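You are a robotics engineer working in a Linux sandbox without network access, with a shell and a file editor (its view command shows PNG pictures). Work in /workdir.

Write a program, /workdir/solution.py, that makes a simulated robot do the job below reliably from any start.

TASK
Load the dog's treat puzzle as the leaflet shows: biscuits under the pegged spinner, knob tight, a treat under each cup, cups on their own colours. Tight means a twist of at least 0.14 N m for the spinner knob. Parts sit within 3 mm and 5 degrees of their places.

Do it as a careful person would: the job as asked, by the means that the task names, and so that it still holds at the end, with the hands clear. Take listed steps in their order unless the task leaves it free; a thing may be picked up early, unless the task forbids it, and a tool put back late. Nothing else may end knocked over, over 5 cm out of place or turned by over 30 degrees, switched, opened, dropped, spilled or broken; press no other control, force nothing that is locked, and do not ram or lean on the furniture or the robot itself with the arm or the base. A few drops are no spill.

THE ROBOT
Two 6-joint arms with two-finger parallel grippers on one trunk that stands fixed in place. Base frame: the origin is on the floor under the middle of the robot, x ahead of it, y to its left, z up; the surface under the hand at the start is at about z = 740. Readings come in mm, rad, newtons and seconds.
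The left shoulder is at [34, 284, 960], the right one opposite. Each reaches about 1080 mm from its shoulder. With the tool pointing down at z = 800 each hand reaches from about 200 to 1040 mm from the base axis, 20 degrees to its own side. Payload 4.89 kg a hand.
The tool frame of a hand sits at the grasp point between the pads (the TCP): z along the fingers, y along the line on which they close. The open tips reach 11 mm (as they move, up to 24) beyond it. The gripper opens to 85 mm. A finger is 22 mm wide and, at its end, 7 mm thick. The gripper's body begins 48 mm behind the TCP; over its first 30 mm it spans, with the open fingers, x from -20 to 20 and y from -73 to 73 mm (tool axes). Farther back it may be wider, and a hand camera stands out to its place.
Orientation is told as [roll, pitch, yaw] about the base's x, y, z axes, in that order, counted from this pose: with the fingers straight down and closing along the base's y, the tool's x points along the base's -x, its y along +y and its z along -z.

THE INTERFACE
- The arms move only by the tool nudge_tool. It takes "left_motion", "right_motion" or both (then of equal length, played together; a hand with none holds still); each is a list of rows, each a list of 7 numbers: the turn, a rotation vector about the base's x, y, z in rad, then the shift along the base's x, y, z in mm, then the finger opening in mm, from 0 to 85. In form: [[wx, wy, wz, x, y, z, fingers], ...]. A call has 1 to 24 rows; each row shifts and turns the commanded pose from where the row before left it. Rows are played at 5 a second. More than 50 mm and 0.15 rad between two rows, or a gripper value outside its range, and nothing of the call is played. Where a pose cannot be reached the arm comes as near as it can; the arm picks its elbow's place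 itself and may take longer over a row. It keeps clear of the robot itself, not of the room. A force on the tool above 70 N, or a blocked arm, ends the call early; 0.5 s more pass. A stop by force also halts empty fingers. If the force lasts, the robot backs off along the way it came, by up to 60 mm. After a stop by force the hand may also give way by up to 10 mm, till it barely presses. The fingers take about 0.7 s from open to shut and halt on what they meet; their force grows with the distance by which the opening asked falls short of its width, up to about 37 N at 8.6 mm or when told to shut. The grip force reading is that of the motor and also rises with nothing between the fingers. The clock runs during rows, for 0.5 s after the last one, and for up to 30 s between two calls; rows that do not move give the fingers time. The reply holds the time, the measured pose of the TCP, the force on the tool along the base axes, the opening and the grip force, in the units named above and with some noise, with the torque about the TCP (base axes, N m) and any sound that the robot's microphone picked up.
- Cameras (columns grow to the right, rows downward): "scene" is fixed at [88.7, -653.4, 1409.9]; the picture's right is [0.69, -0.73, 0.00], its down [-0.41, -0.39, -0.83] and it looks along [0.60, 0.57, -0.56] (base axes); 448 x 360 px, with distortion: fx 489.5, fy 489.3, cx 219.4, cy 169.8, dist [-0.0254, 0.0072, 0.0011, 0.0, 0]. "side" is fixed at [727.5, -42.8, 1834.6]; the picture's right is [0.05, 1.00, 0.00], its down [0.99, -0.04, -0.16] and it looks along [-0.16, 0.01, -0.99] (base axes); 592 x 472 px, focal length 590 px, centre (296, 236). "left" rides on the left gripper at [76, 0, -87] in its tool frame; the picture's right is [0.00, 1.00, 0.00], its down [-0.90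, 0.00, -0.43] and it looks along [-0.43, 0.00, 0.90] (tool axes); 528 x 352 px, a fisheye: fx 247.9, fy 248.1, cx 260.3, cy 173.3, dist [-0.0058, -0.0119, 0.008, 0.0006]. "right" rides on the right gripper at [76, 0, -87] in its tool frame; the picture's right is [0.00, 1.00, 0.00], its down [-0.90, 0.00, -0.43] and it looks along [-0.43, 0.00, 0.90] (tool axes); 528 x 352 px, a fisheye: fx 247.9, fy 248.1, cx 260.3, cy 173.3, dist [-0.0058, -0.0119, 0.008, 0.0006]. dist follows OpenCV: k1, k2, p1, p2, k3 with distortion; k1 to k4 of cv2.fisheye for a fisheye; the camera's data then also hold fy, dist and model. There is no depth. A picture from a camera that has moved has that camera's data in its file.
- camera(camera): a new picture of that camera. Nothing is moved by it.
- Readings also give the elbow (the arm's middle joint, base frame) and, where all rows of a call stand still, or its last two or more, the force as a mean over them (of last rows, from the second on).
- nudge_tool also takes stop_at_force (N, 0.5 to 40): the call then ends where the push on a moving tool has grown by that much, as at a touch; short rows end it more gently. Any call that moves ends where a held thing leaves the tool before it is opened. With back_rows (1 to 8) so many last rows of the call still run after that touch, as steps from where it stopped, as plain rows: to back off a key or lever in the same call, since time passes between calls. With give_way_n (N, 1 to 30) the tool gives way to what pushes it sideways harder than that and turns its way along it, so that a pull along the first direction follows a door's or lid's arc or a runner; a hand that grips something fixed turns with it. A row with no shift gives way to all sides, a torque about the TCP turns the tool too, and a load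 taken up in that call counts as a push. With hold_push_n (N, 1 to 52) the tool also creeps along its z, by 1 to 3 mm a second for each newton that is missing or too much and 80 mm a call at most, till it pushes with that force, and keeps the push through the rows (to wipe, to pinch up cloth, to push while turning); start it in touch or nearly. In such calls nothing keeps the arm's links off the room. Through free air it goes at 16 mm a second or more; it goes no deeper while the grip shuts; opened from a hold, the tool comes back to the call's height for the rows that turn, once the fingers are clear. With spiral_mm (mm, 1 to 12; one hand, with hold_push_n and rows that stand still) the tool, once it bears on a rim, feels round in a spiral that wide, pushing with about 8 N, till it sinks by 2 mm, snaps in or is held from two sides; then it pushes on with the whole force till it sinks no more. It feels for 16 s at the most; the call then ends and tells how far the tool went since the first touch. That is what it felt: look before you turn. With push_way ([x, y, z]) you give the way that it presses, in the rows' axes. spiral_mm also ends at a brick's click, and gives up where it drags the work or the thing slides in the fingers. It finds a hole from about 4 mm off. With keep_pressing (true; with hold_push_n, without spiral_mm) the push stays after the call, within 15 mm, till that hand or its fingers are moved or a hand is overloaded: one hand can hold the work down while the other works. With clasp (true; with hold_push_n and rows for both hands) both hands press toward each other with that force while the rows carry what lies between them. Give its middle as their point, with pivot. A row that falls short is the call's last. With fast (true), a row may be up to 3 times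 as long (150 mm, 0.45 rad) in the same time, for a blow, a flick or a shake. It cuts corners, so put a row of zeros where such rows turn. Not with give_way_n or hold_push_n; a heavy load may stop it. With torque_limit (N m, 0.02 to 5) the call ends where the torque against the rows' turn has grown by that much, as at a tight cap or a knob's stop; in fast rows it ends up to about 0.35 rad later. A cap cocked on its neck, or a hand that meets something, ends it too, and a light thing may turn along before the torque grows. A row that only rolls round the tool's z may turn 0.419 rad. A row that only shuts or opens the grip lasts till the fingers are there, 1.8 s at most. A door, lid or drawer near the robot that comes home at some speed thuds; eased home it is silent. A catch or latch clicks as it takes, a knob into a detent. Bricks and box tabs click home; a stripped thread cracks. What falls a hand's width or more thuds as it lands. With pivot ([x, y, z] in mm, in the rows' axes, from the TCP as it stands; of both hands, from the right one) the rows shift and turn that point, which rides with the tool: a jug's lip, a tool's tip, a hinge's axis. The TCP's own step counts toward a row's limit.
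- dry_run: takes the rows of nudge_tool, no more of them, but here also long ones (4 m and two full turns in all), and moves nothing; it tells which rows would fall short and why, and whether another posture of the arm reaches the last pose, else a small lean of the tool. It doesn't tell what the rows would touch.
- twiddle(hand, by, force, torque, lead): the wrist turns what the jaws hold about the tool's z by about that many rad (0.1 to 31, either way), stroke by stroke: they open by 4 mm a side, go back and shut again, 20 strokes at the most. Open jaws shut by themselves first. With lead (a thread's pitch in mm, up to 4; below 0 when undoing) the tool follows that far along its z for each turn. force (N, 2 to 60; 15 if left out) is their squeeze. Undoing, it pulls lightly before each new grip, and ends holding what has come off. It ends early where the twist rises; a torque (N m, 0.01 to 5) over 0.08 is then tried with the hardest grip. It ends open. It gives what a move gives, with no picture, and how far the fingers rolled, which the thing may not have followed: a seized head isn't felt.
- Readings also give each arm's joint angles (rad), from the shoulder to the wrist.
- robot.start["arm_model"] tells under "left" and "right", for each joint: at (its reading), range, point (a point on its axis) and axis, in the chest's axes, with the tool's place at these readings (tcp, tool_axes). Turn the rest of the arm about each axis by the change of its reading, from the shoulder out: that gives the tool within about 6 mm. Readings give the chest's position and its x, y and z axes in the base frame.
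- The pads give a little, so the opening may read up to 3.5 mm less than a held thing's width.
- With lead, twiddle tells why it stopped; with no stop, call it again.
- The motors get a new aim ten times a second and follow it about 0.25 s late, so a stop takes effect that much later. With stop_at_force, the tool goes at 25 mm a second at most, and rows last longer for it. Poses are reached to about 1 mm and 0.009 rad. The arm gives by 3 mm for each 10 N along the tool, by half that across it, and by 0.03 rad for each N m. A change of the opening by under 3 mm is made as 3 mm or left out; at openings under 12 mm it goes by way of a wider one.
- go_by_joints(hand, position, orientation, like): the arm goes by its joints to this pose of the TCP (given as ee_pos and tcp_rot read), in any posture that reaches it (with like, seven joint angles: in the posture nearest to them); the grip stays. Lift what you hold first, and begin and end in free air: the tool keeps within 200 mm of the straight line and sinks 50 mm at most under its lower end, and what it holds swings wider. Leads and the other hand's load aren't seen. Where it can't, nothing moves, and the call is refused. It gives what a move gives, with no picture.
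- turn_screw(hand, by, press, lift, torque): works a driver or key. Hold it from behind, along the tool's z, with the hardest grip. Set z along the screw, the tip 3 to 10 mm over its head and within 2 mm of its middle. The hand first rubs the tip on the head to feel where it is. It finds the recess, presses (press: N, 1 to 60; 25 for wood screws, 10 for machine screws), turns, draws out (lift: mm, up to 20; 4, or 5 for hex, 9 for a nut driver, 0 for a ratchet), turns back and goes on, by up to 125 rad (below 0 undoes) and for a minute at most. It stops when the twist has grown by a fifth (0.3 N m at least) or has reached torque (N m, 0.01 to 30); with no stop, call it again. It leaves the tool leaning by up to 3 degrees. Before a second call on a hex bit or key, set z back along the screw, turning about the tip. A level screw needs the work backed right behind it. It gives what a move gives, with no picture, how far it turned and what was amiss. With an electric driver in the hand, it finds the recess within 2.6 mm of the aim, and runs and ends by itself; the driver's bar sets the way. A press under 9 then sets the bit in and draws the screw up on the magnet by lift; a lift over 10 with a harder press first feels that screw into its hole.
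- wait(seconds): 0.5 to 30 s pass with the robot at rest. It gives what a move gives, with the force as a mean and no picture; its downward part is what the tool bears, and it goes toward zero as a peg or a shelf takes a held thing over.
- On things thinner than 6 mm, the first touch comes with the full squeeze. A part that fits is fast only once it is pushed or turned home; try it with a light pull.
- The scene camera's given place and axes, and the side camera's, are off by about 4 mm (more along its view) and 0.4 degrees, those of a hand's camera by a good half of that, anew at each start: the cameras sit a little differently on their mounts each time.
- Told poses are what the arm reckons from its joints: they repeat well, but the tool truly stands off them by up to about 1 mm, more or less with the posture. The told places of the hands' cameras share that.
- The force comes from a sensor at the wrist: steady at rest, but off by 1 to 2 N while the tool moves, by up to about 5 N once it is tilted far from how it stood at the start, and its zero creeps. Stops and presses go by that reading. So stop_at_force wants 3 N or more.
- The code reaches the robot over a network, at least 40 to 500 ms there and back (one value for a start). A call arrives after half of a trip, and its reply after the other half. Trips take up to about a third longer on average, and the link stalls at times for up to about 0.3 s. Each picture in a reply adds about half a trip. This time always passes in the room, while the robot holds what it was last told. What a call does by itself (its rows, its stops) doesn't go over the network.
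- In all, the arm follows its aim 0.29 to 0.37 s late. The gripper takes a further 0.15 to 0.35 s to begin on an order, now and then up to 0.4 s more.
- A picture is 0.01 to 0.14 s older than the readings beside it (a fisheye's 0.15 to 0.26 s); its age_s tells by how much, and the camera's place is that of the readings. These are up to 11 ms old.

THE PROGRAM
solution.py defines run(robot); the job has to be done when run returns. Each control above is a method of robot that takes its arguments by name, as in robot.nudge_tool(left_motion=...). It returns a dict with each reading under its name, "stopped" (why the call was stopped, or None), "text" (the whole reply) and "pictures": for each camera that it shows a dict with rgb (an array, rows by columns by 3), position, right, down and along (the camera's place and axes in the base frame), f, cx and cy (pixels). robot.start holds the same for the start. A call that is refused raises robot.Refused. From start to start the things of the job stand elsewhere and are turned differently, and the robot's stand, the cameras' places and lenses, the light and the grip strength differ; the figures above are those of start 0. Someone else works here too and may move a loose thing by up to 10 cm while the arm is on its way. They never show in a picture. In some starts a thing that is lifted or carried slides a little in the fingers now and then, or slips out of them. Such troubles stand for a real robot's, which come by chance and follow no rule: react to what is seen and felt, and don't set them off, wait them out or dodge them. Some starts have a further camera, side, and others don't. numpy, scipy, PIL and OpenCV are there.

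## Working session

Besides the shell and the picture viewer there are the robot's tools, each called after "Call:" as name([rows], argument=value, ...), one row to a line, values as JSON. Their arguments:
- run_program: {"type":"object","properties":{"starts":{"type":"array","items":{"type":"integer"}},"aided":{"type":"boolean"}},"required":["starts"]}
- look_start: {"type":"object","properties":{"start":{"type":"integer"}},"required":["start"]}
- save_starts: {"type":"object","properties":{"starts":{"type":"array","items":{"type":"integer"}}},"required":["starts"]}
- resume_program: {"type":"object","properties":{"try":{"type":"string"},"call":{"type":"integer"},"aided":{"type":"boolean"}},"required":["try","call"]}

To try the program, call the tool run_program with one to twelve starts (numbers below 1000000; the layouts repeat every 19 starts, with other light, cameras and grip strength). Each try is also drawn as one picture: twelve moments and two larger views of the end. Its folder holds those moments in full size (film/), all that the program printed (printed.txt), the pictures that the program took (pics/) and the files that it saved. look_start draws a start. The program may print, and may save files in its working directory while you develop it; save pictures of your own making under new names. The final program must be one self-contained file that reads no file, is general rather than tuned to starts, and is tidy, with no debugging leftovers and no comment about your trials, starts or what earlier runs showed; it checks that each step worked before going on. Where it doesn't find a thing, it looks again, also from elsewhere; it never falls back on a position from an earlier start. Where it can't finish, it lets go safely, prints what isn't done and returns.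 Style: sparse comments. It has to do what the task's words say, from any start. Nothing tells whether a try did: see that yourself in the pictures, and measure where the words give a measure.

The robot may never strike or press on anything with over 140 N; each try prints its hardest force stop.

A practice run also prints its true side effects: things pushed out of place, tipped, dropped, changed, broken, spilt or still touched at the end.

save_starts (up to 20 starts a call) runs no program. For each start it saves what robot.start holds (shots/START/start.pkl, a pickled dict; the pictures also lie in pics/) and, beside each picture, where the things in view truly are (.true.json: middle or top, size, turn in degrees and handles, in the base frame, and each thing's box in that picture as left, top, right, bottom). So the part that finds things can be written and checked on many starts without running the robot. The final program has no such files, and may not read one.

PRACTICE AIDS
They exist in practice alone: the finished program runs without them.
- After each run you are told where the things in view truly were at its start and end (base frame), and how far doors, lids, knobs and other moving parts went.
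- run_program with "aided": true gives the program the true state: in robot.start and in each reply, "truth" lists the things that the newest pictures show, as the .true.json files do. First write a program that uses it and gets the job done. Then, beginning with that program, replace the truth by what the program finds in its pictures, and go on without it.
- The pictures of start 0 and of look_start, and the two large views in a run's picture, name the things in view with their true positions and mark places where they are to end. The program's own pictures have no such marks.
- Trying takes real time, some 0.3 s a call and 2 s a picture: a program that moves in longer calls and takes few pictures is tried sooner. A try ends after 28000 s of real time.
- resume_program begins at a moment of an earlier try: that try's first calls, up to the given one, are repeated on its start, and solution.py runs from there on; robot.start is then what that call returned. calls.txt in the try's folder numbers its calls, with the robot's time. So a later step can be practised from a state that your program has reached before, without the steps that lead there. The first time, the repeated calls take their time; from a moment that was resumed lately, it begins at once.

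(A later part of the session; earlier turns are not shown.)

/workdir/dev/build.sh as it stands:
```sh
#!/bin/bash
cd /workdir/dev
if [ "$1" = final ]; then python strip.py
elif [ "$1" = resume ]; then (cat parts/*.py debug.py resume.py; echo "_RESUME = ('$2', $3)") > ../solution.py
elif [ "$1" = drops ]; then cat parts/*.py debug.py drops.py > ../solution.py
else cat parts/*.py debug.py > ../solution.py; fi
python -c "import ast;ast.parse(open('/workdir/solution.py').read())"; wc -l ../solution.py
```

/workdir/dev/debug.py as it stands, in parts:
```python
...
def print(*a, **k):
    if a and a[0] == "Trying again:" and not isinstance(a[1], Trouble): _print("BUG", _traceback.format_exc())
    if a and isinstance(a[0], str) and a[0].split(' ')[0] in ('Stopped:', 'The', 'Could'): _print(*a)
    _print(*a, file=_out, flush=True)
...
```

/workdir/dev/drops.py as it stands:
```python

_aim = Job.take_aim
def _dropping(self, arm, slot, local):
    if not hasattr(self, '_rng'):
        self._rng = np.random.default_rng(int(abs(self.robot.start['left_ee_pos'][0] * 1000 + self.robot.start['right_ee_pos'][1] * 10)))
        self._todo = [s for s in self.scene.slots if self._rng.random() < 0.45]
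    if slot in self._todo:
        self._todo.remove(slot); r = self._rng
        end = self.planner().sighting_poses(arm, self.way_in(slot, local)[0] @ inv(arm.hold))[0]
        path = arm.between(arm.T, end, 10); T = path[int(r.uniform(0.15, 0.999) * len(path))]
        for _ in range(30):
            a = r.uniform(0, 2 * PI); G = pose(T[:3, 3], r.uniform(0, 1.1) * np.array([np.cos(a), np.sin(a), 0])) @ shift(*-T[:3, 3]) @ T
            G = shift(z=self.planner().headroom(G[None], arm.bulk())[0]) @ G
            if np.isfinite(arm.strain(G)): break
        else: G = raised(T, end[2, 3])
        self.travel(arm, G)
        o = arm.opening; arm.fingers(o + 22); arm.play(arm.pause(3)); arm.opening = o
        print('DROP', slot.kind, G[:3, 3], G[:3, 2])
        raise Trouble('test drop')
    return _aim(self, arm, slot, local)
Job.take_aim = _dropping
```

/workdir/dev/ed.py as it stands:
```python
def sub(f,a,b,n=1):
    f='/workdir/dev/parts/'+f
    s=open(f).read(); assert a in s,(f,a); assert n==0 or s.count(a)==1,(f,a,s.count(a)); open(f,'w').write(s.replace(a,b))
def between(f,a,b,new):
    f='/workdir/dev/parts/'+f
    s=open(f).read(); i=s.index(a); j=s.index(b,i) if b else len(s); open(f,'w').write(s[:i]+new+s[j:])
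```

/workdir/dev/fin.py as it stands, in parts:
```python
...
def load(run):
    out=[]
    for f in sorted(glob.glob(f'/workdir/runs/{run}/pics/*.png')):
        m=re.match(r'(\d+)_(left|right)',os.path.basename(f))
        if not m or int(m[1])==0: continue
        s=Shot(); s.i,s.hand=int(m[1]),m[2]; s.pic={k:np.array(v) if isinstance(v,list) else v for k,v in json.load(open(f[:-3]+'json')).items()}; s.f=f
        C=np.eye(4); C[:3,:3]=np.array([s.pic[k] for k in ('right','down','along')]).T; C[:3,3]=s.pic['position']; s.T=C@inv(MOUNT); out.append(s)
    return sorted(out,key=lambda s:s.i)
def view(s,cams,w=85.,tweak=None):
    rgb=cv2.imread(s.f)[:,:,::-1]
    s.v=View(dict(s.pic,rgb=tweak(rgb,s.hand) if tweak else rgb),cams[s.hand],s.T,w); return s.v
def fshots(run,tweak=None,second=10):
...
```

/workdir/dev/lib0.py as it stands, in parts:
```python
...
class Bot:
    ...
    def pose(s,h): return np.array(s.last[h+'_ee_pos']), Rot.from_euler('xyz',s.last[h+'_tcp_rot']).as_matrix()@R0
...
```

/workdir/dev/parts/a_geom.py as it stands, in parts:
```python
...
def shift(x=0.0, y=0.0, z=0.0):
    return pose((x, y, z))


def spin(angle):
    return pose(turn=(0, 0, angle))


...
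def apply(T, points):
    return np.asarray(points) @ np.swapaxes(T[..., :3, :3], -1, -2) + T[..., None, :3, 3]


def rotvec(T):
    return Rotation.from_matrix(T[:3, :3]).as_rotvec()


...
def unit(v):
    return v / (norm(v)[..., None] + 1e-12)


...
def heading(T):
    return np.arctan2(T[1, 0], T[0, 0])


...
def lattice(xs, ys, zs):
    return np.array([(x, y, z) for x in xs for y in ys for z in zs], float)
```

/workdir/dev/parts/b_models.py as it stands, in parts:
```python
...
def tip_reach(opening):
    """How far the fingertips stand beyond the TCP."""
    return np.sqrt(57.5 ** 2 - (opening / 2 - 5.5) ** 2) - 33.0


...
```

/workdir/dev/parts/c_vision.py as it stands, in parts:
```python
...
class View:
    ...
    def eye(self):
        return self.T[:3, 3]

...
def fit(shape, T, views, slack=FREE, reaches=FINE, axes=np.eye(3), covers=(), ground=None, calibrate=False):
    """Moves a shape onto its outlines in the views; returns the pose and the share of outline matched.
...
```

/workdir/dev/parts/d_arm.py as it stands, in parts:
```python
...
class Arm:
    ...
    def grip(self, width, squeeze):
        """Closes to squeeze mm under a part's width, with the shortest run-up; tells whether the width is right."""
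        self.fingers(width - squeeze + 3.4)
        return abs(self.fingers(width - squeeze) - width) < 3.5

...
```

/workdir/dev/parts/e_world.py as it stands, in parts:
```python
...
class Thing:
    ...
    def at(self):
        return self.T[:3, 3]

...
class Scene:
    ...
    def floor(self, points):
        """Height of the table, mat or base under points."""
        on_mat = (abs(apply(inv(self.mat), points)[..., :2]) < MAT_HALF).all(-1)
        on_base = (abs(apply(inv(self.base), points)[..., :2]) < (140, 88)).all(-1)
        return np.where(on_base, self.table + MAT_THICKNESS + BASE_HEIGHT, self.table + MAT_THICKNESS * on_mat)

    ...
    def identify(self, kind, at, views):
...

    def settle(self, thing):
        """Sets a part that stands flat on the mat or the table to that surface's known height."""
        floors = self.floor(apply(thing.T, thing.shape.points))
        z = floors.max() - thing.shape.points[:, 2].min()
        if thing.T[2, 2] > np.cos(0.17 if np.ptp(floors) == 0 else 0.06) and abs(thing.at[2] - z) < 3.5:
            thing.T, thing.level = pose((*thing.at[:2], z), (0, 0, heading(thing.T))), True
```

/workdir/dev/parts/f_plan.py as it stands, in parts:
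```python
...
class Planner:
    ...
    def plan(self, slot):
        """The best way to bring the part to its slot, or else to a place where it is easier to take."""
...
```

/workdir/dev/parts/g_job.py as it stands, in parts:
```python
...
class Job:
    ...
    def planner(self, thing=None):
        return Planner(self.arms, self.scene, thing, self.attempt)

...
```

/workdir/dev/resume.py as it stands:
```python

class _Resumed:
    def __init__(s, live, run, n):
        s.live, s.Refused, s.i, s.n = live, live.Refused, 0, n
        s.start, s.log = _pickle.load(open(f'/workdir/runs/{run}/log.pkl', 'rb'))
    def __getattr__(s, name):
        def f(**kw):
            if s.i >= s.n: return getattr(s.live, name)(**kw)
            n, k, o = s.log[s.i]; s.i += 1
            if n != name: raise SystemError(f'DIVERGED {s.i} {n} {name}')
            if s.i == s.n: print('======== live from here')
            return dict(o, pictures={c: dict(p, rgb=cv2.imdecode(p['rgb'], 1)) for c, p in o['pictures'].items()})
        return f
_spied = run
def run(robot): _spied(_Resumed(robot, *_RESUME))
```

View /workdir/v/c.png

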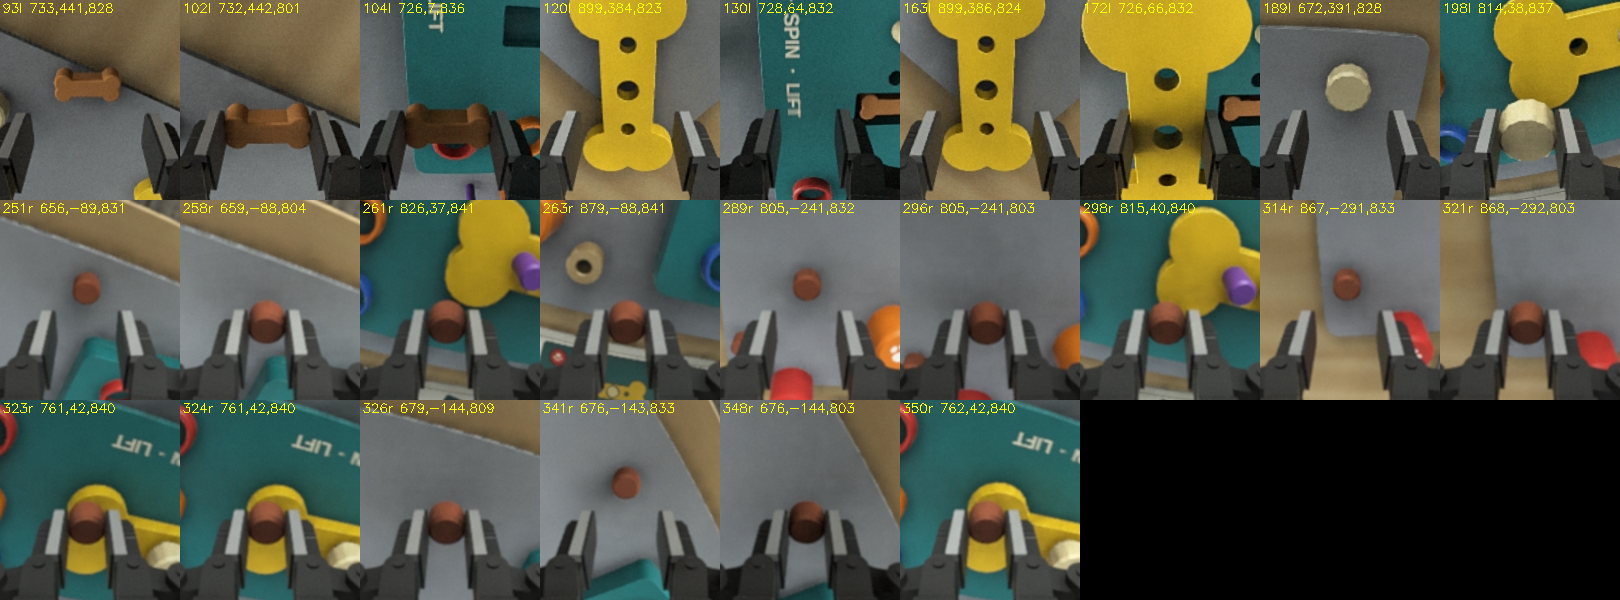

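```bash
cd /workdir/dev; cat > /tmp/e.py <<'EOF'
from ed import *
between('e_world.py', '    def settle(self, thing):', None, '''    def settle(self, thing):
        """Sets a part that rests flat on the mat or the table to that surface's known height."""
        axis, lying = thing.T[:3, 2], thing.kind == "treat" and abs(thing.T[2, 2]) < 0.2
        if lying:
            rest = pose(turn=np.cross(axis, unit(axis * [1, 1, 0])) + rotvec(np.eye(4))) @ shift(*-thing.at) @ thing.T
        else:
            rest = spin(heading(thing.T))
        floors = self.floor(apply(thing.T, lattice([0], [0], [-7, 7]) if lying else thing.shape.points))
        z = floors.max() - apply(rest, thing.shape.points)[:, 2].min()
        if (lying or axis[2] > np.cos(0.17 if np.ptp(floors) == 0 else 0.06)) and abs(thing.at[2] - z) < 3.5:
            thing.T, thing.level = shift(*thing.at[:2], z) @ rest, not lying


'''.replace(" + rotvec(np.eye(4))", ""))
EOF
PYTHONPATH=. python /tmp/e.py; tail -16 parts/e_world.py; sed -n 1,40p runv.py; cat > t47.py <<'EOF'
from fin import *
import sys,off,pickle
run='036_start81'
sc,out,cams,sv=fshots(run); by={s.i:s for s in out}
st,log=pickle.load(open('/workdir/runs/035_start73/log.pkl','rb'))
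class R: start=st
job=Job(R); job.scene=sc
for pair,pg in (((265,267),(271,279)),((402,404),(408,417)),((335,337),(339,))):
  for s in (0,1):
    t=sc.identify('treat',np.array([621,118,750.]),[view(by[i],cams) for i in pair])
    if s: sc.settle(t)
    sc.things=[t]
    T,q=fit(t.shape,t.T,[view(by[pg[0]],cams,33.)],(5,5,.02,2e-4,2e-4,.1),(8,5,3,2,1.5))
    m=job.planner(t).plan(sc.slots[6]); tip=(t.T@m.grip@shift(z=tip_reach(20)))
    print(s,t.at,t.T[:3,2],'last look',T[:3,3],'|',m.arm.name,round(m.cost,1),bool(m.slot),'tip',tip[:3,3]-t.at,tip[:3,2],tip[:3,1])
EOF
python t47.py | grep -v seen
```

```text
            if apart and sum(t.kind == thing.kind for t in others) <= COUNTS[thing.kind]:
                self.things.append(thing)

    def settle(self, thing):
        """Sets a part that rests flat on the mat or the table to that surface's known height."""
        axis, lying = thing.T[:3, 2], thing.kind == "treat" and abs(thing.T[2, 2]) < 0.2
        if lying:
            rest = pose(turn=np.cross(axis, unit(axis * [1, 1, 0]))) @ shift(*-thing.at) @ thing.T
        else:
            rest = spin(heading(thing.T))
        floors = self.floor(apply(thing.T, lattice([0], [0], [-7, 7]) if lying else thing.shape.points))
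        z = floors.max() - apply(rest, thing.shape.points)[:, 2].min()
        if (lying or axis[2] > np.cos(0.17 if np.ptp(floors) == 0 else 0.06)) and abs(thing.at[2] - z) < 3.5:
            thing.T, thing.level = shift(*thing.at[:2], z) @ rest, not lying


"""Views of a logged run, calibrated with the current parts."""
from off import *
class Shot: pass
def shots(run,calib=True):
    st,log=pickle.load(open(f'/workdir/runs/{run}/log.pkl','rb')); cams={h:Camera() for h in HANDS}; rd=st; out=[]; tops={}
    for i,(n,kw,o) in enumerate(log):
        if n!='camera':
            rd=o
            if 'stop_at_force' in kw:
                h='left' if 'left_motion' in kw else 'right'
                tops.setdefault(h,o[h+'_ee_pos'][2]-tip_reach(0)+0.2)
            continue
        s=Shot(); h=s.hand=kw['camera']; s.i=i+1; s.truth=o.get('truth',[]); s.w=float(rd[h+'_grip_width']); s.g=rd[h+'_grasp_force']
        s.T=pose(rd[h+'_ee_pos'],Rotation.from_euler('xyz',rd[h+'_tcp_rot']).as_rotvec())@DOWN
        s.pic=o['pictures'][h]; out.append(s)
    def mk(s): s.v=View(dict(s.pic,rgb=cv2.imdecode(s.pic['rgb'],1)),cams[s.hand],s.T,s.w)
    for s in out[:14]: mk(s)
    sc=Scene(); sv=[s.v for s in out[:6]]; sc.find_fixtures(sv); sc.refine_fixtures(sv,sc.base[2,3]); sc.cal={}
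    for h,k in (('right',6),('left',10)):
        B,q=fit(sc.base_shape,raised(sc.base,tops[h]),[s.v for s in out[k:k+4]],FLAT,(10,6,3,2,1.5,1.5),calibrate=True); sc.base=B; sc.cal[h]=(B,q)
    near=[s.v for s in out[6:14]]; sc.refine_fixtures(sv+near,sc.base[2,3]); sc.lay_out_slots(near)
    for s in out[14:]: mk(s)
    return sc,out,cams
leaflet 0.69 [-12.73   1.74   0.  ] 0.1
leaflet 0.59 [-13.67   2.9    0.01] 0.17
0 [621.42 118.94 750.84] [-0.99 -0.    0.1 ] last look [619.24 120.2  750.85] | left 10.1 False tip [0. 0. 0.] [ 0.62  0.09 -0.78] [0.01 0.99 0.12]
1 [621.42 118.94 750.  ] [-1. -0.  0.] last look [620.26 120.13 750.  ] | left 11.7 False tip [0. 0. 0.] [ 0.54  0.1  -0.84] [-0.    0.99  0.12]
0 [622.98 117.28 750.79] [-0.99  0.03  0.16] last look [619.7  119.18 750.79] | left 8.9 True tip [-6.87  0.52 -2.97] [ 0.4   0.05 -0.92] [0.04 1.   0.07]
1 [622.98 117.28 749.99] [-1.    0.03  0.  ] last look [621.04 119.03 749.99] | left 10.6 False tip [ 0.81  0.06 -1.26] [ 0.54  0.04 -0.84] [0.03 1.   0.07]
0 [621.42 120.32 750.96] [-1.    0.03  0.06] last look [621.16 121.4  750.96] | left 9.0 True tip [-6.55  0.12 -3.65] [ 0.49 -0.03 -0.87] [ 0.03  1.   -0.02]
1 [621.42 120.32 750.  ] [-1.    0.03  0.  ] last look [621.19 121.02 750.  ] | left 10.2 False tip [0. 0. 0.] [ 0.7  -0.03 -0.72] [ 0.03  1.   -0.02]
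```

```bash
cd /workdir; grep -hE "^grip (treat|biscuit)" runs/0[23]*/notes.txt | awk '{print $2,$3}' | sort | uniq -c; grep -E -B6 "^grip treat (1.0|1.4)" runs/0[23]*/notes.txt | grep -E "move|along|grip" | cut -c1-140 | head -30
```

```text
     84 biscuit 0.6
      4 biscuit 0.9
      2 biscuit 1.3
      1 biscuit 1.8
      1 biscuit 2.4
      1 biscuit 3.0
    123 treat 0.8
      4 treat 1.0
      3 treat 1.4
      2 treat 1.9
      1 treat 2.4
      1 treat 3.0
runs/020_start24/notes.txt-grip treat 0.8 19.1 [ 0.24 -0.42 -0.11] 0.4
runs/020_start24/notes.txt-along treat 0.49 0.0 0.1
runs/020_start24/notes.txt:grip treat 1.0 19.1 [ 0.42 -0.05 -0.22] 0.7
runs/020_start24/notes.txt-along treat 0.56 0.0 0.1
runs/020_start24/notes.txt:grip treat 1.4 19.1 [0.26 1.01 0.13] 0.7
runs/022_start61/notes.txt-grip treat 0.8 19.5 [-0.04 -0.09 -0.35] 0.1
runs/022_start61/notes.txt-along treat 0.97 0.0 0.0
runs/022_start61/notes.txt:grip treat 1.0 19.2 [0.24 0.21 0.5 ] 1.2
runs/022_start64/notes.txt-grip treat 0.8 19.2 [ 0.47  0.05 -0.08] 0.2
runs/022_start64/notes.txt-along treat 0.43 0.0 0.0
runs/022_start64/notes.txt:grip treat 1.0 19.2 [-0.36  0.57 -0.86] 0.1
runs/022_start64/notes.txt-along treat 0.5 0.0 0.1
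runs/022_start64/notes.txt:grip treat 1.4 19.2 [ 0.03 -0.12  0.55] 0.0
runs/022_start64/notes.txt-grip treat 0.8 19.6 [-0.96  0.05 -0.95] 0.5
runs/022_start64/notes.txt-along treat 0.54 0.0 0.1
runs/022_start64/notes.txt:grip treat 1.0 19.2 [ 0.05 -0.29 -0.61] 0.3
runs/022_start64/notes.txt-along treat 0.69 0.0 0.1
runs/022_start64/notes.txt:grip treat 1.4 19.2 [-0.05  0.48 -0.58] 0.0
```

```bash
cd /workdir; for r in 022_start64 020_start24; do echo == $r; grep -E "treat" runs/$r/notes.txt | grep -vE "^(wide|seated|ease)" | sed -E 's/; (blue|red|orange|knob|peg|spinner|biscuit|base|mat)[^;]*//g' | cut -c1-150 | awk '/grip treat 1.0/ && !s {s=NR} {a[NR]=$0} END {for(i=s-12;i<s+38;i++) print a[i]}'; done
```

```text
== 022_start64
  seen treat [ 884.61 -105.29  751.35] 0.19 0.66
  [pic 99 call 313 right] treat [886, -102, 750] y91 t90
  seen treat [ 884.99 -101.44  750.53] 0.19 0.79
  [pic 101 call 322 right] treat [886, -98, 750] y91 t90
  seen treat [ 782.52 -310.72  754.61] 0.93 0.24
  seen treat [885.52 -97.68 750.81] 0.89 0.72
move treat right 8.05 direct 20 False [ 4.48  0.   26.52] [-0.43  0.   -0.9 ]
pregrasp treat 0.64 [ 0.18 -0.21  0.  ] 0.51
grip treat 0.8 19.2 [ 0.47  0.05 -0.08] 0.2
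  [pic 108 call 341 right] treat [886, -98, 750] y88 t90
along treat 0.43 0.0 0.0
pregrasp treat 0.66 [0.28 0.25 0.  ] 0.13
grip treat 1.0 19.2 [-0.36  0.57 -0.86] 0.1
along treat 0.5 0.0 0.1
pregrasp treat 0.62 [ 0.08 -0.56  0.  ] 0.38
grip treat 1.4 19.2 [ 0.03 -0.12  0.55] 0.0
  [pic 112 call 359 right] treat [886, -99, 750] y86 t90
along treat 0.37 0.0 0.0
hold treat 0.0 [0. 0. 0.] [-0. -0.  0.] 0.0
Trying again: the treat slipped out
  seen treat [ 782.49 -302.56  762.58] 0.1 0.17
  seen treat [885.87 -98.24 750.02] 0.87 0.76
  seen treat [ 735.81 -437.21  756.4 ] 1.0 0.91
move treat right 4.18 direct 20 True [ 0.    0.   24.32] [ 0.  0. -1.]
pregrasp treat 0.91 [ 0.12 -0.38 -0.  ] -0.46
grip treat 0.8 19.6 [ 0.07  0.28 -0.41] 1.9
  [pic 119 call 378 right] treat [736, -438, 778] y-87 t0
along treat 0.0 0.97 1.1
  [pic 120 call 380 right] treat [823, -115, 815] y-45 t0
hold treat 0.68 [-0.31 -0.33 -0.03] [0.01 0.   0.  ] 1.2
  [pic 121 call 387 right] treat [793, -182, 784] y-44 t0
off treat [-0.5  -2.03] 3.05 0.0
  seen treat [ 782.29 -310.39  757.1 ] 0.94 0.3
  seen treat [885.62 -98.81 750.81] 0.25 0.66
  [pic 125 call 400 right] treat [885, -95, 750] y90 t90
  seen treat [885.55 -94.46 750.03] 0.27 0.67
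  [pic 127 call 409 right] treat [886, -91, 750] y90 t90
  seen treat [885.43 -90.09 750.05] 0.19 0.72
  [pic 129 call 418 right] treat [886, -87, 750] y91 t90
  seen treat [885.62 -86.59 750.12] 0.21 0.68
  [pic 131 call 427 right] treat [886, -83, 750] y90 t90
  seen treat [885.81 -82.56 749.93] 0.9 0.7
  [pic 133 call 436 right] treat [886, -87, 750] y89 t90
  seen treat [885.24 -86.64 750.5 ] 0.23 0.66
  [pic 139 call 453 right] treat [885, -91, 750] y89 t90
  seen treat [885.07 -90.75 751.6 ] 0.84 0.73
  seen treat [884.73 -91.09 750.92] 0.21 0.67
  [pic 143 call 471 right] treat [885, -87, 750] y89 t90
  seen treat [885.18 -86.79 750.15] 0.2 0.71
  seen treat [885.14 -90.31 750.46] 0.86 0.72
== 020_start24
hold treat 0.97 [-0.   -0.06  0.  ] [ 0. -0.  0.] 0.6
  [pic 57 call 205 right] treat [844, -49, 784] y-16 t0
off treat [-1.7  -1.26] 12.98 0.0
  seen treat [620.54 117.86 749.53] 0.02 0.8
  [pic 61 call 218 right] treat [616, 102, 750] y90 t90
  seen treat [615.98 101.15 750.87] 0.09 0.81
move treat left 12.97 relay 20 False [ 3.6  13.44 19.59] [-0.08 -0.29 -0.96]
pregrasp treat 0.65 [-0.04 -0.07 -0.  ] -2.12
grip treat 0.8 19.1 [ 0.24 -0.42 -0.11] 0.4
  [pic 64 call 229 left] treat [616, 101, 750] y90 t90
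along treat 0.49 0.0 0.1
pregrasp treat 0.65 [-1.16 -1.68 -0.  ] 1.76
grip treat 1.0 19.1 [ 0.42 -0.05 -0.22] 0.7
  [pic 66 call 238 left] treat [614, 101, 750] y91 t90
along treat 0.56 0.0 0.1
pregrasp treat 0.69 [-0.85  0.68 -0.  ] -1.45
grip treat 1.4 19.1 [0.26 1.01 0.13] 0.7
along treat 0.59 0.0 0.0
pregrasp treat 0.69 [-0.36 -0.31 -0.  ] -1.08
grip treat 1.9 18.7 [ 0.01  0.05 -0.6 ] 1.8
  [pic 70 call 256 left] treat [608, 101, 770] y88 t94
along treat 0.0 0.24 0.1
  [pic 71 call 258 left] treat [660, 95, 780] y-37 t83
hold treat 0.34 [-1.33 -0.06  0.02] [-0.01  0.05 -0.  ] 0.8
  [pic 72 call 264 left] treat [656, 96, 758] y-25 t90
  seen treat [655.68  96.24 758.61] 0.04 0.92
move treat right 9.55 relay 20 False [ 0.   16.37 15.9 ] [-0.   -0.72 -0.7 ]
pregrasp treat 0.93 [-1.52 -1.6  -0.  ] -0.29
grip treat 0.8 19.5 [-0.34 -0.06  0.21] 1.2
  [pic 75 call 275 right] treat [655, 96, 780] y-25 t90
along treat 0.0 0.98 1.6
  [pic 76 call 277 right] treat [657, -166, 781] y-95 t2
hold treat 0.96 [0.07 0.5  0.06] [0.02 0.59 0.02] 1.3
  [pic 77 call 283 right] treat [658, -166, 756] y-95 t0
  seen treat [ 656.65 -165.69  756.27] 1.0 0.98
move treat right 3.6 direct 20 True [ 0.    0.   24.32] [ 0.  0. -1.]
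pregrasp treat 0.98 [ 0.59 -0.26  0.  ] -0.31
grip treat 0.8 19.9 [ 0.47 -0.02  0.18] 0.7
  [pic 80 call 294 right] treat [658, -165, 778] y-95 t0
along treat 0.0 0.98 0.1
  [pic 81 call 296 right] treat [817, 19, 815] y-96 t0
hold treat 0.9 [0.   0.21 0.  ] [ 0. -0. -0.] 0.6
  [pic 82 call 303 right] treat [789, -50, 784] y-96 t0
off treat [-0.53 -0.82] -1.43 0.0
  seen treat [ 874.28 -296.21  756.96] 1.0 0.97
move treat right 3.76 direct 20 True [ 0.    0.   24.32] [ 0.  0. -1.]
pregrasp treat 0.96 [ 0.39 -0.26  0.  ] -0.1
grip treat 0.8 19.5 [-0.04 -0.43 -0.12] 0.4
  [pic 87 call 318 right] treat [875, -296, 778] y49 t0
along treat 0.0 0.99 0.5
```

```bash
cd /workdir; dev/build.sh final; diff dev/final_v2.py solution.py; cp solution.py dev/final_v3.py
```

```text
1578 ../solution.py
886,890c886,895
<         """Sets a part that stands flat on the mat or the table to that surface's known height."""
<         floors = self.floor(apply(thing.T, thing.shape.points))
<         z = floors.max() - thing.shape.points[:, 2].min()
<         if thing.T[2, 2] > np.cos(0.17 if np.ptp(floors) == 0 else 0.06) and abs(thing.at[2] - z) < 3.5:
<             thing.T, thing.level = pose((*thing.at[:2], z), (0, 0, heading(thing.T))), True
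---
>         """Sets a part that rests flat on the mat or the table to that surface's known height."""
>         axis, lying = thing.T[:3, 2], thing.kind == "treat" and abs(thing.T[2, 2]) < 0.2
>         if lying:
>             rest = pose(turn=np.cross(axis, unit(axis * [1, 1, 0]))) @ shift(*-thing.at) @ thing.T
>         else:
>             rest = spin(heading(thing.T))
>         floors = self.floor(apply(thing.T, lattice([0], [0], [-7, 7]) if lying else thing.shape.points))
>         z = floors.max() - apply(rest, thing.shape.points)[:, 2].min()
>         if (lying or axis[2] > np.cos(0.17 if np.ptp(floors) == 0 else 0.06)) and abs(thing.at[2] - z) < 3.5:
>             thing.T, thing.level = shift(*thing.at[:2], z) @ rest, not lying
```

Call:
run_program(starts=[93,94,95,96,97,98,99,100,101,108,109,110])

```text
start 93: the program ran to its end; ended at 1720 s after 805 calls; force stops 0; side effects: none; picture: runs/037_start93/film.png
truly, at the start (base frame, mm): treat puzzle base middle [790.0, 110.0, 775.0], turned -90.0 degrees; bone biscuit middle [650.0, 388.0, 756.0], turned 65.0 degrees; bone biscuit middle [712.0, 489.0, 756.0], turned -134.0 degrees; bone spinner middle [828.0, 476.0, 755.0], turned -132.0 degrees; lock peg middle [921.0, 152.0, 772.0], turned 99.0 degrees; round treat middle [919.0, -138.0, 756.0], turned 53.0 degrees; red paw cup middle [761.0, -277.0, 765.0], turned -166.0 degrees; round treat middle [828.0, -122.0, 756.0], turned 171.0 degrees; orange paw cup middle [649.0, 41.0, 766.0], turned 136.0 degrees; round treat middle [727.0, -214.0, 756.0], turned 149.0 degrees; blue paw cup middle [627.0, -124.0, 764.0], turned -17.0 degrees; spinner knob middle [837.0, 342.0, 759.0], turned 70.0 degrees; grey feeding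 mat middle [780.0, 110.0, 754.0], turned -90.0 degrees
truly, at the end (base frame, mm): treat puzzle base middle [790.0, 110.0, 775.0], turned -90.0 degrees; bone biscuit middle [790.0, 208.0, 766.0], turned -3.0 degrees; bone biscuit middle [790.0, 94.0, 766.0], turned 179.0 degrees; bone spinner middle [791.0, 150.0, 783.0], turned 90.0 degrees; lock peg middle [791.0, 119.0, 787.0], turned -173.0 degrees; round treat middle [790.0, 12.0, 784.0], turned 60.0 degrees; red paw cup middle [735.0, 13.0, 794.0], turned -90.0 degrees; round treat middle [844.0, 12.0, 784.0], turned -180.0 degrees; orange paw cup middle [790.0, 12.0, 794.0], turned -90.0 degrees; round treat middle [735.0, 11.0, 784.0], turned 172.0 degrees; blue paw cup middle [845.0, 13.0, 794.0], turned -88.0 degrees; spinner knob middle [790.0, 150.0, 802.0], turned 61.0 degrees
Trying again: the spinner has slid in the fingers
Trying again: the spinner has slid in the fingers
Trying again: the fingers met something beside the spinner
Trying again: left arm: stopped in row 4 (left hand): the held thing left the tool; the commanded pose is now the measured one
The puzzle is loaded.

start 94: the program ran to its end; ended at 810 s after 332 calls; force stops 0; side effects: none; picture: runs/037_start94/film.png
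truly, at the start (base frame, mm): treat puzzle base middle [840.0, -40.0, 775.0], turned -90.0 degrees; bone biscuit middle [973.0, -64.0, 756.0], turned 103.0 degrees; bone biscuit middle [756.0, 282.0, 756.0], turned 66.0 degrees; bone spinner middle [890.0, 285.0, 755.0], turned -120.0 degrees; lock peg middle [792.0, -414.0, 772.0], turned 124.0 degrees; round treat middle [675.0, -304.0, 748.0], turned 105.0 degrees; red paw cup middle [844.0, -397.0, 766.0], turned -100.0 degrees; round treat middle [674.0, -169.0, 751.0], turned -53.0 degrees; orange paw cup middle [689.0, -110.0, 766.0], turned -90.0 degrees; round treat middle [956.0, -282.0, 756.0], turned -147.0 degrees; blue paw cup middle [788.0, -295.0, 766.0], turned 171.0 degrees; spinner knob middle [809.0, 139.0, 759.0], turned 14.0 degrees
truly, at the end (base frame, mm): treat puzzle base middle [840.0, -40.0, 775.0], turned -90.0 degrees; bone biscuit middle [840.0, 56.0, 766.0], turned -180.0 degrees; bone biscuit middle [840.0, -56.0, 766.0], turned 0.0 degrees; bone spinner middle [841.0, 0.0, 783.0], turned 90.0 degrees; lock peg middle [840.0, -32.0, 787.0], turned -140.0 degrees; round treat middle [785.0, -137.0, 784.0], turned 116.0 degrees; red paw cup middle [785.0, -137.0, 794.0], turned -90.0 degrees; round treat middle [840.0, -139.0, 784.0], turned -43.0 degrees; orange paw cup middle [841.0, -138.0, 794.0], turned -90.0 degrees; round treat middle [895.0, -138.0, 784.0], turned -126.0 degrees; blue paw cup middle [896.0, -138.0, 794.0], turned -91.0 degrees; spinner knob middle [840.0, 0.0, 802.0], turned 60.0 degrees
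The puzzle is loaded.

start 95: the program ran to its end; ended at 804 s after 341 calls; force stops 0; side effects: none; picture: runs/037_start95/film.png
truly, at the start (base frame, mm): treat puzzle base middle [690.0, -40.0, 775.0], turned -90.0 degrees; bone biscuit middle [562.0, -99.0, 756.0], turned 149.0 degrees; bone biscuit middle [675.0, 147.0, 756.0], turned -22.0 degrees; bone spinner middle [778.0, 268.0, 755.0], turned -32.0 degrees; lock peg middle [772.0, -321.0, 772.0], turned 72.0 degrees; round treat middle [652.0, -267.0, 756.0], turned 178.0 degrees; red paw cup middle [644.0, -350.0, 766.0], turned -5.0 degrees; round treat middle [540.0, -16.0, 756.0], turned 131.0 degrees; orange paw cup middle [753.0, -408.0, 766.0], turned -141.0 degrees; round treat middle [547.0, -295.0, 756.0], turned -47.0 degrees; blue paw cup middle [517.0, -165.0, 762.0], turned -33.0 degrees; spinner knob middle [759.0, 147.0, 759.0], turned -111.0 degrees; grey feeding mat middle [680.0, -40.0, 754.0], turned -90.0 degrees; treat puzzle leaflet middle [944.0, -30.0, 873.0], turned -90.0 degrees
truly, at the end (base frame, mm): treat puzzle base middle [690.0, -40.0, 775.0], turned -90.0 degrees; bone biscuit middle [691.0, -56.0, 766.0], turned -180.0 degrees; bone biscuit middle [690.0, 56.0, 766.0], turned 180.0 degrees; bone spinner middle [690.0, 0.0, 783.0], turned -90.0 degrees; lock peg middle [690.0, -33.0, 787.0], turned 170.0 degrees; round treat middle [745.0, -138.0, 784.0], turned -174.0 degrees; red paw cup middle [635.0, -138.0, 794.0], turned -90.0 degrees; round treat middle [689.0, -139.0, 784.0], turned 117.0 degrees; orange paw cup middle [690.0, -138.0, 794.0], turned -90.0 degrees; round treat middle [635.0, -138.0, 784.0], turned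 -35.0 degrees; blue paw cup middle [744.0, -138.0, 794.0], turned -91.0 degrees; spinner knob middle [690.0, 0.0, 802.0], turned -170.0 degrees
The puzzle is loaded.

start 96: the program ran to its end; ended at 827 s after 329 calls; force stops 0; side effects: none; picture: runs/037_start96/film.png
truly, at the start (base frame, mm): treat puzzle base middle [835.0, 133.0, 775.0], turned -89.0 degrees; bone biscuit middle [685.0, 126.0, 756.0], turned 151.0 degrees; bone biscuit middle [714.0, 430.0, 756.0], turned -138.0 degrees; bone spinner middle [867.0, 468.0, 755.0], turned -166.0 degrees; lock peg middle [900.0, -228.0, 772.0], turned 59.0 degrees; round treat middle [748.0, -234.0, 756.0], turned 119.0 degrees; red paw cup middle [917.0, -120.0, 766.0], turned 41.0 degrees; round treat middle [771.0, -165.0, 756.0], turned 39.0 degrees; orange paw cup middle [668.0, -146.0, 762.0], turned 114.0 degrees; round treat middle [945.0, -228.0, 756.0], turned 114.0 degrees; blue paw cup middle [837.0, -230.0, 766.0], turned -2.0 degrees; spinner knob middle [696.0, 485.0, 759.0], turned -107.0 degrees; grey feeding mat middle [825.0, 133.0, 754.0], turned -89.0 degrees
truly, at the end (base frame, mm): treat puzzle base middle [836.0, 133.0, 775.0], turned -89.0 degrees; bone biscuit middle [834.0, 230.0, 766.0], turned 2.0 degrees; bone biscuit middle [835.0, 117.0, 766.0], turned -179.0 degrees; bone spinner middle [834.0, 174.0, 783.0], turned 92.0 degrees; lock peg middle [836.0, 141.0, 787.0], turned 146.0 degrees; round treat middle [838.0, 35.0, 784.0], turned 133.0 degrees; red paw cup middle [782.0, 35.0, 794.0], turned -88.0 degrees; round treat middle [892.0, 37.0, 784.0], turned 67.0 degrees; orange paw cup middle [838.0, 36.0, 794.0], turned -89.0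 degrees; round treat middle [784.0, 35.0, 784.0], turned 128.0 degrees; blue paw cup middle [892.0, 36.0, 794.0], turned -89.0 degrees; spinner knob middle [835.0, 173.0, 802.0], turned -164.0 degrees
The puzzle is loaded.

start 97: the program ran to its end; ended at 783 s after 351 calls; force stops 0; side effects: none; picture: runs/037_start97/film.png
truly, at the start (base frame, mm): treat puzzle base middle [698.0, 93.0, 775.0], turned 90.0 degrees; bone biscuit middle [821.0, 324.0, 756.0], turned -133.0 degrees; bone biscuit middle [580.0, 283.0, 756.0], turned 115.0 degrees; bone spinner middle [728.0, 333.0, 755.0], turned -91.0 degrees; lock peg middle [798.0, -224.0, 772.0], turned 74.0 degrees; round treat middle [820.0, 118.0, 756.0], turned 29.0 degrees; red paw cup middle [720.0, -180.0, 766.0], turned -160.0 degrees; round treat middle [531.0, -230.0, 756.0], turned 171.0 degrees; orange paw cup middle [701.0, -93.0, 766.0], turned 97.0 degrees; round treat middle [648.0, -116.0, 756.0], turned -55.0 degrees; blue paw cup middle [755.0, -302.0, 766.0], turned -142.0 degrees; spinner knob middle [567.0, 80.0, 759.0], turned -153.0 degrees; grey feeding mat middle [679.0, 71.0, 754.0], turned -91.0 degrees
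truly, at the end (base frame, mm): treat puzzle base middle [698.0, 93.0, 775.0], turned 90.0 degrees; bone biscuit middle [699.0, 109.0, 766.0], turned 179.0 degrees; bone biscuit middle [698.0, -3.0, 766.0], turned -2.0 degrees; bone spinner middle [699.0, 53.0, 783.0], turned 89.0 degrees; lock peg middle [699.0, 84.0, 787.0], turned 152.0 degrees; round treat middle [644.0, 191.0, 784.0], turned 32.0 degrees; red paw cup middle [754.0, 190.0, 794.0], turned 90.0 degrees; round treat middle [754.0, 190.0, 784.0], turned -146.0 degrees; orange paw cup middle [700.0, 190.0, 794.0], turned 89.0 degrees; round treat middle [699.0, 193.0, 784.0], turned -64.0 degrees; blue paw cup middle [645.0, 192.0, 794.0], turned 90.0 degrees; spinner knob middle [698.0, 53.0, 802.0], turned -147.0 degrees
The puzzle is loaded.

start 98: the program ran to its end; ended at 720 s after 321 calls; force stops 0; side effects: none; picture: runs/037_start98/film.png
truly, at the start (base frame, mm): treat puzzle base middle [841.0, 3.0, 775.0], turned -90.0 degrees; bone biscuit middle [791.0, 231.0, 756.0], turned -165.0 degrees; bone biscuit middle [956.0, 314.0, 756.0], turned -130.0 degrees; bone spinner middle [679.0, 214.0, 754.0], turned -92.0 degrees; lock peg middle [963.0, 134.0, 772.0], turned 178.0 degrees; round treat middle [687.0, -294.0, 756.0], turned 180.0 degrees; red paw cup middle [702.0, -102.0, 766.0], turned 72.0 degrees; round treat middle [902.0, -206.0, 756.0], turned -113.0 degrees; orange paw cup middle [717.0, -362.0, 766.0], turned 162.0 degrees; round treat middle [721.0, -10.0, 756.0], turned 37.0 degrees; blue paw cup middle [929.0, -327.0, 766.0], turned 35.0 degrees; spinner knob middle [713.0, 93.0, 759.0], turned 13.0 degrees; grey feeding mat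 middle [831.0, 3.0, 754.0], turned -90.0 degrees
truly, at the end (base frame, mm): treat puzzle base middle [841.0, 3.0, 775.0], turned -90.0 degrees; bone biscuit middle [842.0, 100.0, 766.0], turned 179.0 degrees; bone biscuit middle [840.0, -13.0, 766.0], turned -179.0 degrees; bone spinner middle [841.0, 44.0, 783.0], turned -90.0 degrees; lock peg middle [841.0, 12.0, 787.0], turned 104.0 degrees; round treat middle [784.0, -95.0, 784.0], turned -172.0 degrees; red paw cup middle [785.0, -95.0, 794.0], turned -90.0 degrees; round treat middle [894.0, -95.0, 784.0], turned -132.0 degrees; orange paw cup middle [840.0, -95.0, 794.0], turned -91.0 degrees; round treat middle [840.0, -96.0, 784.0], turned 39.0 degrees; blue paw cup middle [895.0, -95.0, 794.0], turned -90.0 degrees; spinner knob middle [841.0, 43.0, 802.0], turned -45.0 degrees
The puzzle is loaded.

start 99: the program ran to its end; ended at 725 s after 351 calls; force stops 0; side effects: none; picture: runs/037_start99/film.png
truly, at the start (base frame, mm): treat puzzle base middle [790.0, 10.0, 775.0], turned -90.0 degrees; bone biscuit middle [923.0, -17.0, 756.0], turned -65.0 degrees; bone biscuit middle [667.0, 299.0, 756.0], turned -61.0 degrees; bone spinner middle [858.0, 265.0, 755.0], turned 2.0 degrees; lock peg middle [764.0, -266.0, 772.0], turned 137.0 degrees; round treat middle [671.0, -281.0, 756.0], turned 63.0 degrees; red paw cup middle [622.0, -370.0, 762.0], turned -134.0 degrees; round treat middle [623.0, -123.0, 750.0], turned -88.0 degrees; orange paw cup middle [614.0, -224.0, 762.0], turned 40.0 degrees; round treat middle [914.0, -285.0, 756.0], turned -34.0 degrees; blue paw cup middle [714.0, -175.0, 766.0], turned 78.0 degrees; spinner knob middle [669.0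, 224.0, 759.0], turned -138.0 degrees
truly, at the end (base frame, mm): treat puzzle base middle [790.0, 10.0, 775.0], turned -90.0 degrees; bone biscuit middle [790.0, 106.0, 766.0], turned 0.0 degrees; bone biscuit middle [790.0, -5.0, 766.0], turned -180.0 degrees; bone spinner middle [790.0, 50.0, 783.0], turned -89.0 degrees; lock peg middle [791.0, 17.0, 787.0], turned -130.0 degrees; round treat middle [790.0, -89.0, 784.0], turned 75.0 degrees; red paw cup middle [735.0, -88.0, 794.0], turned -90.0 degrees; round treat middle [735.0, -88.0, 784.0], turned -148.0 degrees; orange paw cup middle [791.0, -89.0, 794.0], turned -89.0 degrees; round treat middle [845.0, -88.0, 784.0], turned -22.0 degrees; blue paw cup middle [844.0, -88.0, 794.0], turned -89.0 degrees; spinner knob middle [790.0, 50.0, 802.0], turned 151.0 degrees
The puzzle is loaded.

start 100: the program ran to its end; ended at 881 s after 381 calls; force stops 0; side effects: none; picture: runs/037_start100/film.png
truly, at the start (base frame, mm): treat puzzle base middle [790.0, 47.0, 775.0], turned -90.0 degrees; bone biscuit middle [633.0, 206.0, 755.0], turned -136.0 degrees; bone biscuit middle [704.0, 403.0, 756.0], turned 11.0 degrees; bone spinner middle [738.0, 283.0, 755.0], turned -102.0 degrees; lock peg middle [917.0, -99.0, 772.0], turned 0.0 degrees; round treat middle [915.0, -58.0, 756.0], turned -34.0 degrees; red paw cup middle [797.0, -310.0, 766.0], turned 60.0 degrees; round treat middle [621.0, 118.0, 750.0], turned -89.0 degrees; orange paw cup middle [778.0, -157.0, 766.0], turned 96.0 degrees; round treat middle [875.0, -296.0, 756.0], turned 49.0 degrees; blue paw cup middle [652.0, -273.0, 766.0], turned 32.0 degrees; spinner knob middle [916.0, 19.0, 759.0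], turned 155.0 degrees; grey feeding mat middle [780.0, 47.0, 754.0], turned -90.0 degrees
truly, at the end (base frame, mm): treat puzzle base middle [790.0, 47.0, 775.0], turned -90.0 degrees; bone biscuit middle [791.0, 143.0, 766.0], turned -180.0 degrees; bone biscuit middle [789.0, 30.0, 766.0], turned 177.0 degrees; bone spinner middle [791.0, 88.0, 783.0], turned 90.0 degrees; lock peg middle [791.0, 56.0, 787.0], turned 78.0 degrees; round treat middle [845.0, -50.0, 784.0], turned -45.0 degrees; red paw cup middle [735.0, -51.0, 794.0], turned -91.0 degrees; round treat middle [734.0, -50.0, 784.0], turned -145.0 degrees; orange paw cup middle [790.0, -50.0, 794.0], turned -91.0 degrees; round treat middle [790.0, -51.0, 784.0], turned 57.0 degrees; blue paw cup middle [845.0, -51.0, 794.0], turned -91.0 degrees; spinner knob middle [790.0, 87.0, 802.0], turned 109.0 degrees
The puzzle is loaded.

start 101: the program ran to its end; ended at 739 s after 315 calls; force stops 0; side effects: none; picture: runs/037_start101/film.png
truly, at the start (base frame, mm): treat puzzle base middle [789.0, 68.0, 775.0], turned -90.0 degrees; bone biscuit middle [734.0, 442.0, 756.0], turned 25.0 degrees; bone biscuit middle [808.0, 253.0, 756.0], turned -29.0 degrees; bone spinner middle [900.0, 384.0, 755.0], turned -136.0 degrees; lock peg middle [750.0, -119.0, 772.0], turned 140.0 degrees; round treat middle [867.0, -292.0, 756.0], turned 135.0 degrees; red paw cup middle [919.0, -248.0, 766.0], turned -6.0 degrees; round treat middle [658.0, -88.0, 756.0], turned 114.0 degrees; orange paw cup middle [804.0, -128.0, 766.0], turned 79.0 degrees; round treat middle [805.0, -242.0, 756.0], turned -42.0 degrees; blue paw cup middle [620.0, 87.0, 763.0], turned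 80.0 degrees; spinner knob middle [673.0, 391.0, 759.0], turned 32.0 degrees; grey feeding mat middle [779.0, 68.0, 754.0], turned -90.0 degrees
truly, at the end (base frame, mm): treat puzzle base middle [789.0, 68.0, 775.0], turned -90.0 degrees; bone biscuit middle [787.0, 53.0, 766.0], turned 0.0 degrees; bone biscuit middle [791.0, 164.0, 766.0], turned -179.0 degrees; bone spinner middle [790.0, 108.0, 783.0], turned 90.0 degrees; lock peg middle [789.0, 76.0, 787.0], turned -141.0 degrees; round treat middle [733.0, -28.0, 784.0], turned 148.0 degrees; red paw cup middle [733.0, -29.0, 794.0], turned -90.0 degrees; round treat middle [843.0, -30.0, 784.0], turned 113.0 degrees; orange paw cup middle [787.0, -29.0, 794.0], turned -91.0 degrees; round treat middle [789.0, -30.0, 784.0], turned -26.0 degrees; blue paw cup middle [842.0, -31.0, 794.0], turned -90.0 degrees; spinner knob middle [789.0, 108.0, 802.0], turned -48.0 degrees
The puzzle is loaded.

start 108: the program ran to its end; ended at 765 s after 343 calls; force stops 0; side effects: none; picture: runs/037_start108/film.png
truly, at the start (base frame, mm): treat puzzle base middle [792.0, -68.0, 775.0], turned -89.0 degrees; bone biscuit middle [687.0, 201.0, 756.0], turned 46.0 degrees; bone biscuit middle [698.0, 265.0, 756.0], turned 47.0 degrees; bone spinner middle [877.0, 241.0, 755.0], turned 28.0 degrees; lock peg middle [648.0, -270.0, 772.0], turned 35.0 degrees; round treat middle [727.0, -441.0, 756.0], turned 66.0 degrees; red paw cup middle [825.0, -395.0, 766.0], turned 28.0 degrees; round treat middle [622.0, -53.0, 750.0], turned -88.0 degrees; orange paw cup middle [891.0, -376.0, 766.0], turned 86.0 degrees; round treat middle [738.0, -279.0, 756.0], turned -28.0 degrees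; blue paw cup middle [671.0, -443.0, 766.0], turned 105.0 degrees; spinner knob middle [661.0, -3.0, 759.0], turned 114.0 degrees
truly, at the end (base frame, mm): treat puzzle base middle [792.0, -68.0, 775.0], turned -89.0 degrees; bone biscuit middle [791.0, 27.0, 766.0], turned 2.0 degrees; bone biscuit middle [793.0, -84.0, 766.0], turned 3.0 degrees; bone spinner middle [792.0, -28.0, 783.0], turned -89.0 degrees; lock peg middle [793.0, -60.0, 787.0], turned 122.0 degrees; round treat middle [739.0, -166.0, 784.0], turned 96.0 degrees; red paw cup middle [740.0, -166.0, 794.0], turned -90.0 degrees; round treat middle [794.0, -166.0, 784.0], turned -3.0 degrees; orange paw cup middle [794.0, -166.0, 794.0], turned -89.0 degrees; round treat middle [849.0, -166.0, 784.0], turned -14.0 degrees; blue paw cup middle [850.0, -164.0, 794.0], turned -88.0 degrees; spinner knob middle [791.0, -28.0, 802.0], turned 107.0 degrees
The puzzle is loaded.

start 109: the program ran to its end; ended at 852 s after 374 calls; force stops 0; side effects: none; picture: runs/037_start109/film.png
truly, at the start (base frame, mm): treat puzzle base middle [690.0, -90.0, 775.0], turned -90.0 degrees; bone biscuit middle [791.0, 114.0, 756.0], turned 97.0 degrees; bone biscuit middle [618.0, 237.0, 756.0], turned -33.0 degrees; bone spinner middle [735.0, 234.0, 755.0], turned -128.0 degrees; lock peg middle [759.0, -312.0, 772.0], turned -104.0 degrees; round treat middle [821.0, -192.0, 756.0], turned 19.0 degrees; red paw cup middle [623.0, -321.0, 766.0], turned 105.0 degrees; round treat middle [596.0, -483.0, 750.0], turned -1.0 degrees; orange paw cup middle [752.0, -415.0, 766.0], turned 96.0 degrees; round treat middle [561.0, -115.0, 756.0], turned -113.0 degrees;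 blue paw cup middle [550.0, -195.0, 766.0], turned 91.0 degrees; spinner knob middle [571.0, 177.0, 759.0], turned 45.0 degrees; grey feeding mat middle [680.0, -90.0, 754.0], turned -90.0 degrees; treat puzzle leaflet middle [950.0, -123.0, 873.0], turned -91.0 degrees
truly, at the end (base frame, mm): treat puzzle base middle [690.0, -89.0, 775.0], turned -90.0 degrees; bone biscuit middle [689.0, 7.0, 766.0], turned 0.0 degrees; bone biscuit middle [690.0, -105.0, 766.0], turned -180.0 degrees; bone spinner middle [690.0, -49.0, 783.0], turned 90.0 degrees; lock peg middle [689.0, -81.0, 787.0], turned -11.0 degrees; round treat middle [744.0, -187.0, 784.0], turned 28.0 degrees; red paw cup middle [635.0, -187.0, 794.0], turned -90.0 degrees; round treat middle [635.0, -188.0, 784.0], turned 21.0 degrees; orange paw cup middle [690.0, -187.0, 794.0], turned -91.0 degrees; round treat middle [691.0, -188.0, 784.0], turned -119.0 degrees; blue paw cup middle [745.0, -188.0, 794.0], turned -90.0 degrees; spinner knob middle [690.0, -49.0, 802.0], turned -3.0 degrees
Trying again: the blue has slid in the fingers
The puzzle is loaded.

start 110: the program ran to its end; ended at 751 s after 330 calls; force stops 0; side effects: none; picture: runs/037_start110/film.png
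truly, at the start (base frame, mm): treat puzzle base middle [840.0, 10.0, 775.0], turned -90.0 degrees; bone biscuit middle [750.0, 377.0, 756.0], turned -71.0 degrees; bone biscuit middle [966.0, 111.0, 756.0], turned 59.0 degrees; bone spinner middle [877.0, 361.0, 755.0], turned 122.0 degrees; lock peg middle [761.0, -175.0, 772.0], turned -62.0 degrees; round treat middle [668.0, 18.0, 750.0], turned 96.0 degrees; red paw cup middle [872.0, -337.0, 766.0], turned -18.0 degrees; round treat middle [704.0, -139.0, 756.0], turned 157.0 degrees; orange paw cup middle [698.0, -187.0, 766.0], turned -89.0 degrees; round treat middle [772.0, -358.0, 756.0], turned -166.0 degrees; blue paw cup middle [672.0, -329.0, 763.0], turned -161.0 degrees; spinner knob middle [837.0, 193.0, 759.0], turned 60.0 degrees; grey feeding mat middle [830.0, 10.0, 754.0], turned -90.0 degrees
truly, at the end (base frame, mm): treat puzzle base middle [840.0, 10.0, 775.0], turned -90.0 degrees; bone biscuit middle [841.0, -7.0, 766.0], turned -180.0 degrees; bone biscuit middle [841.0, 106.0, 766.0], turned 0.0 degrees; bone spinner middle [841.0, 50.0, 783.0], turned 90.0 degrees; lock peg middle [841.0, 19.0, 787.0], turned 25.0 degrees; round treat middle [840.0, -87.0, 784.0], turned 137.0 degrees; red paw cup middle [786.0, -88.0, 794.0], turned -90.0 degrees; round treat middle [896.0, -89.0, 784.0], turned 111.0 degrees; orange paw cup middle [841.0, -88.0, 794.0], turned -90.0 degrees; round treat middle [785.0, -89.0, 784.0], turned -138.0 degrees; blue paw cup middle [896.0, -89.0, 794.0], turned -89.0 degrees; spinner knob middle [841.0, 50.0, 802.0], turned 2.0 degrees
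The puzzle is loaded.
```

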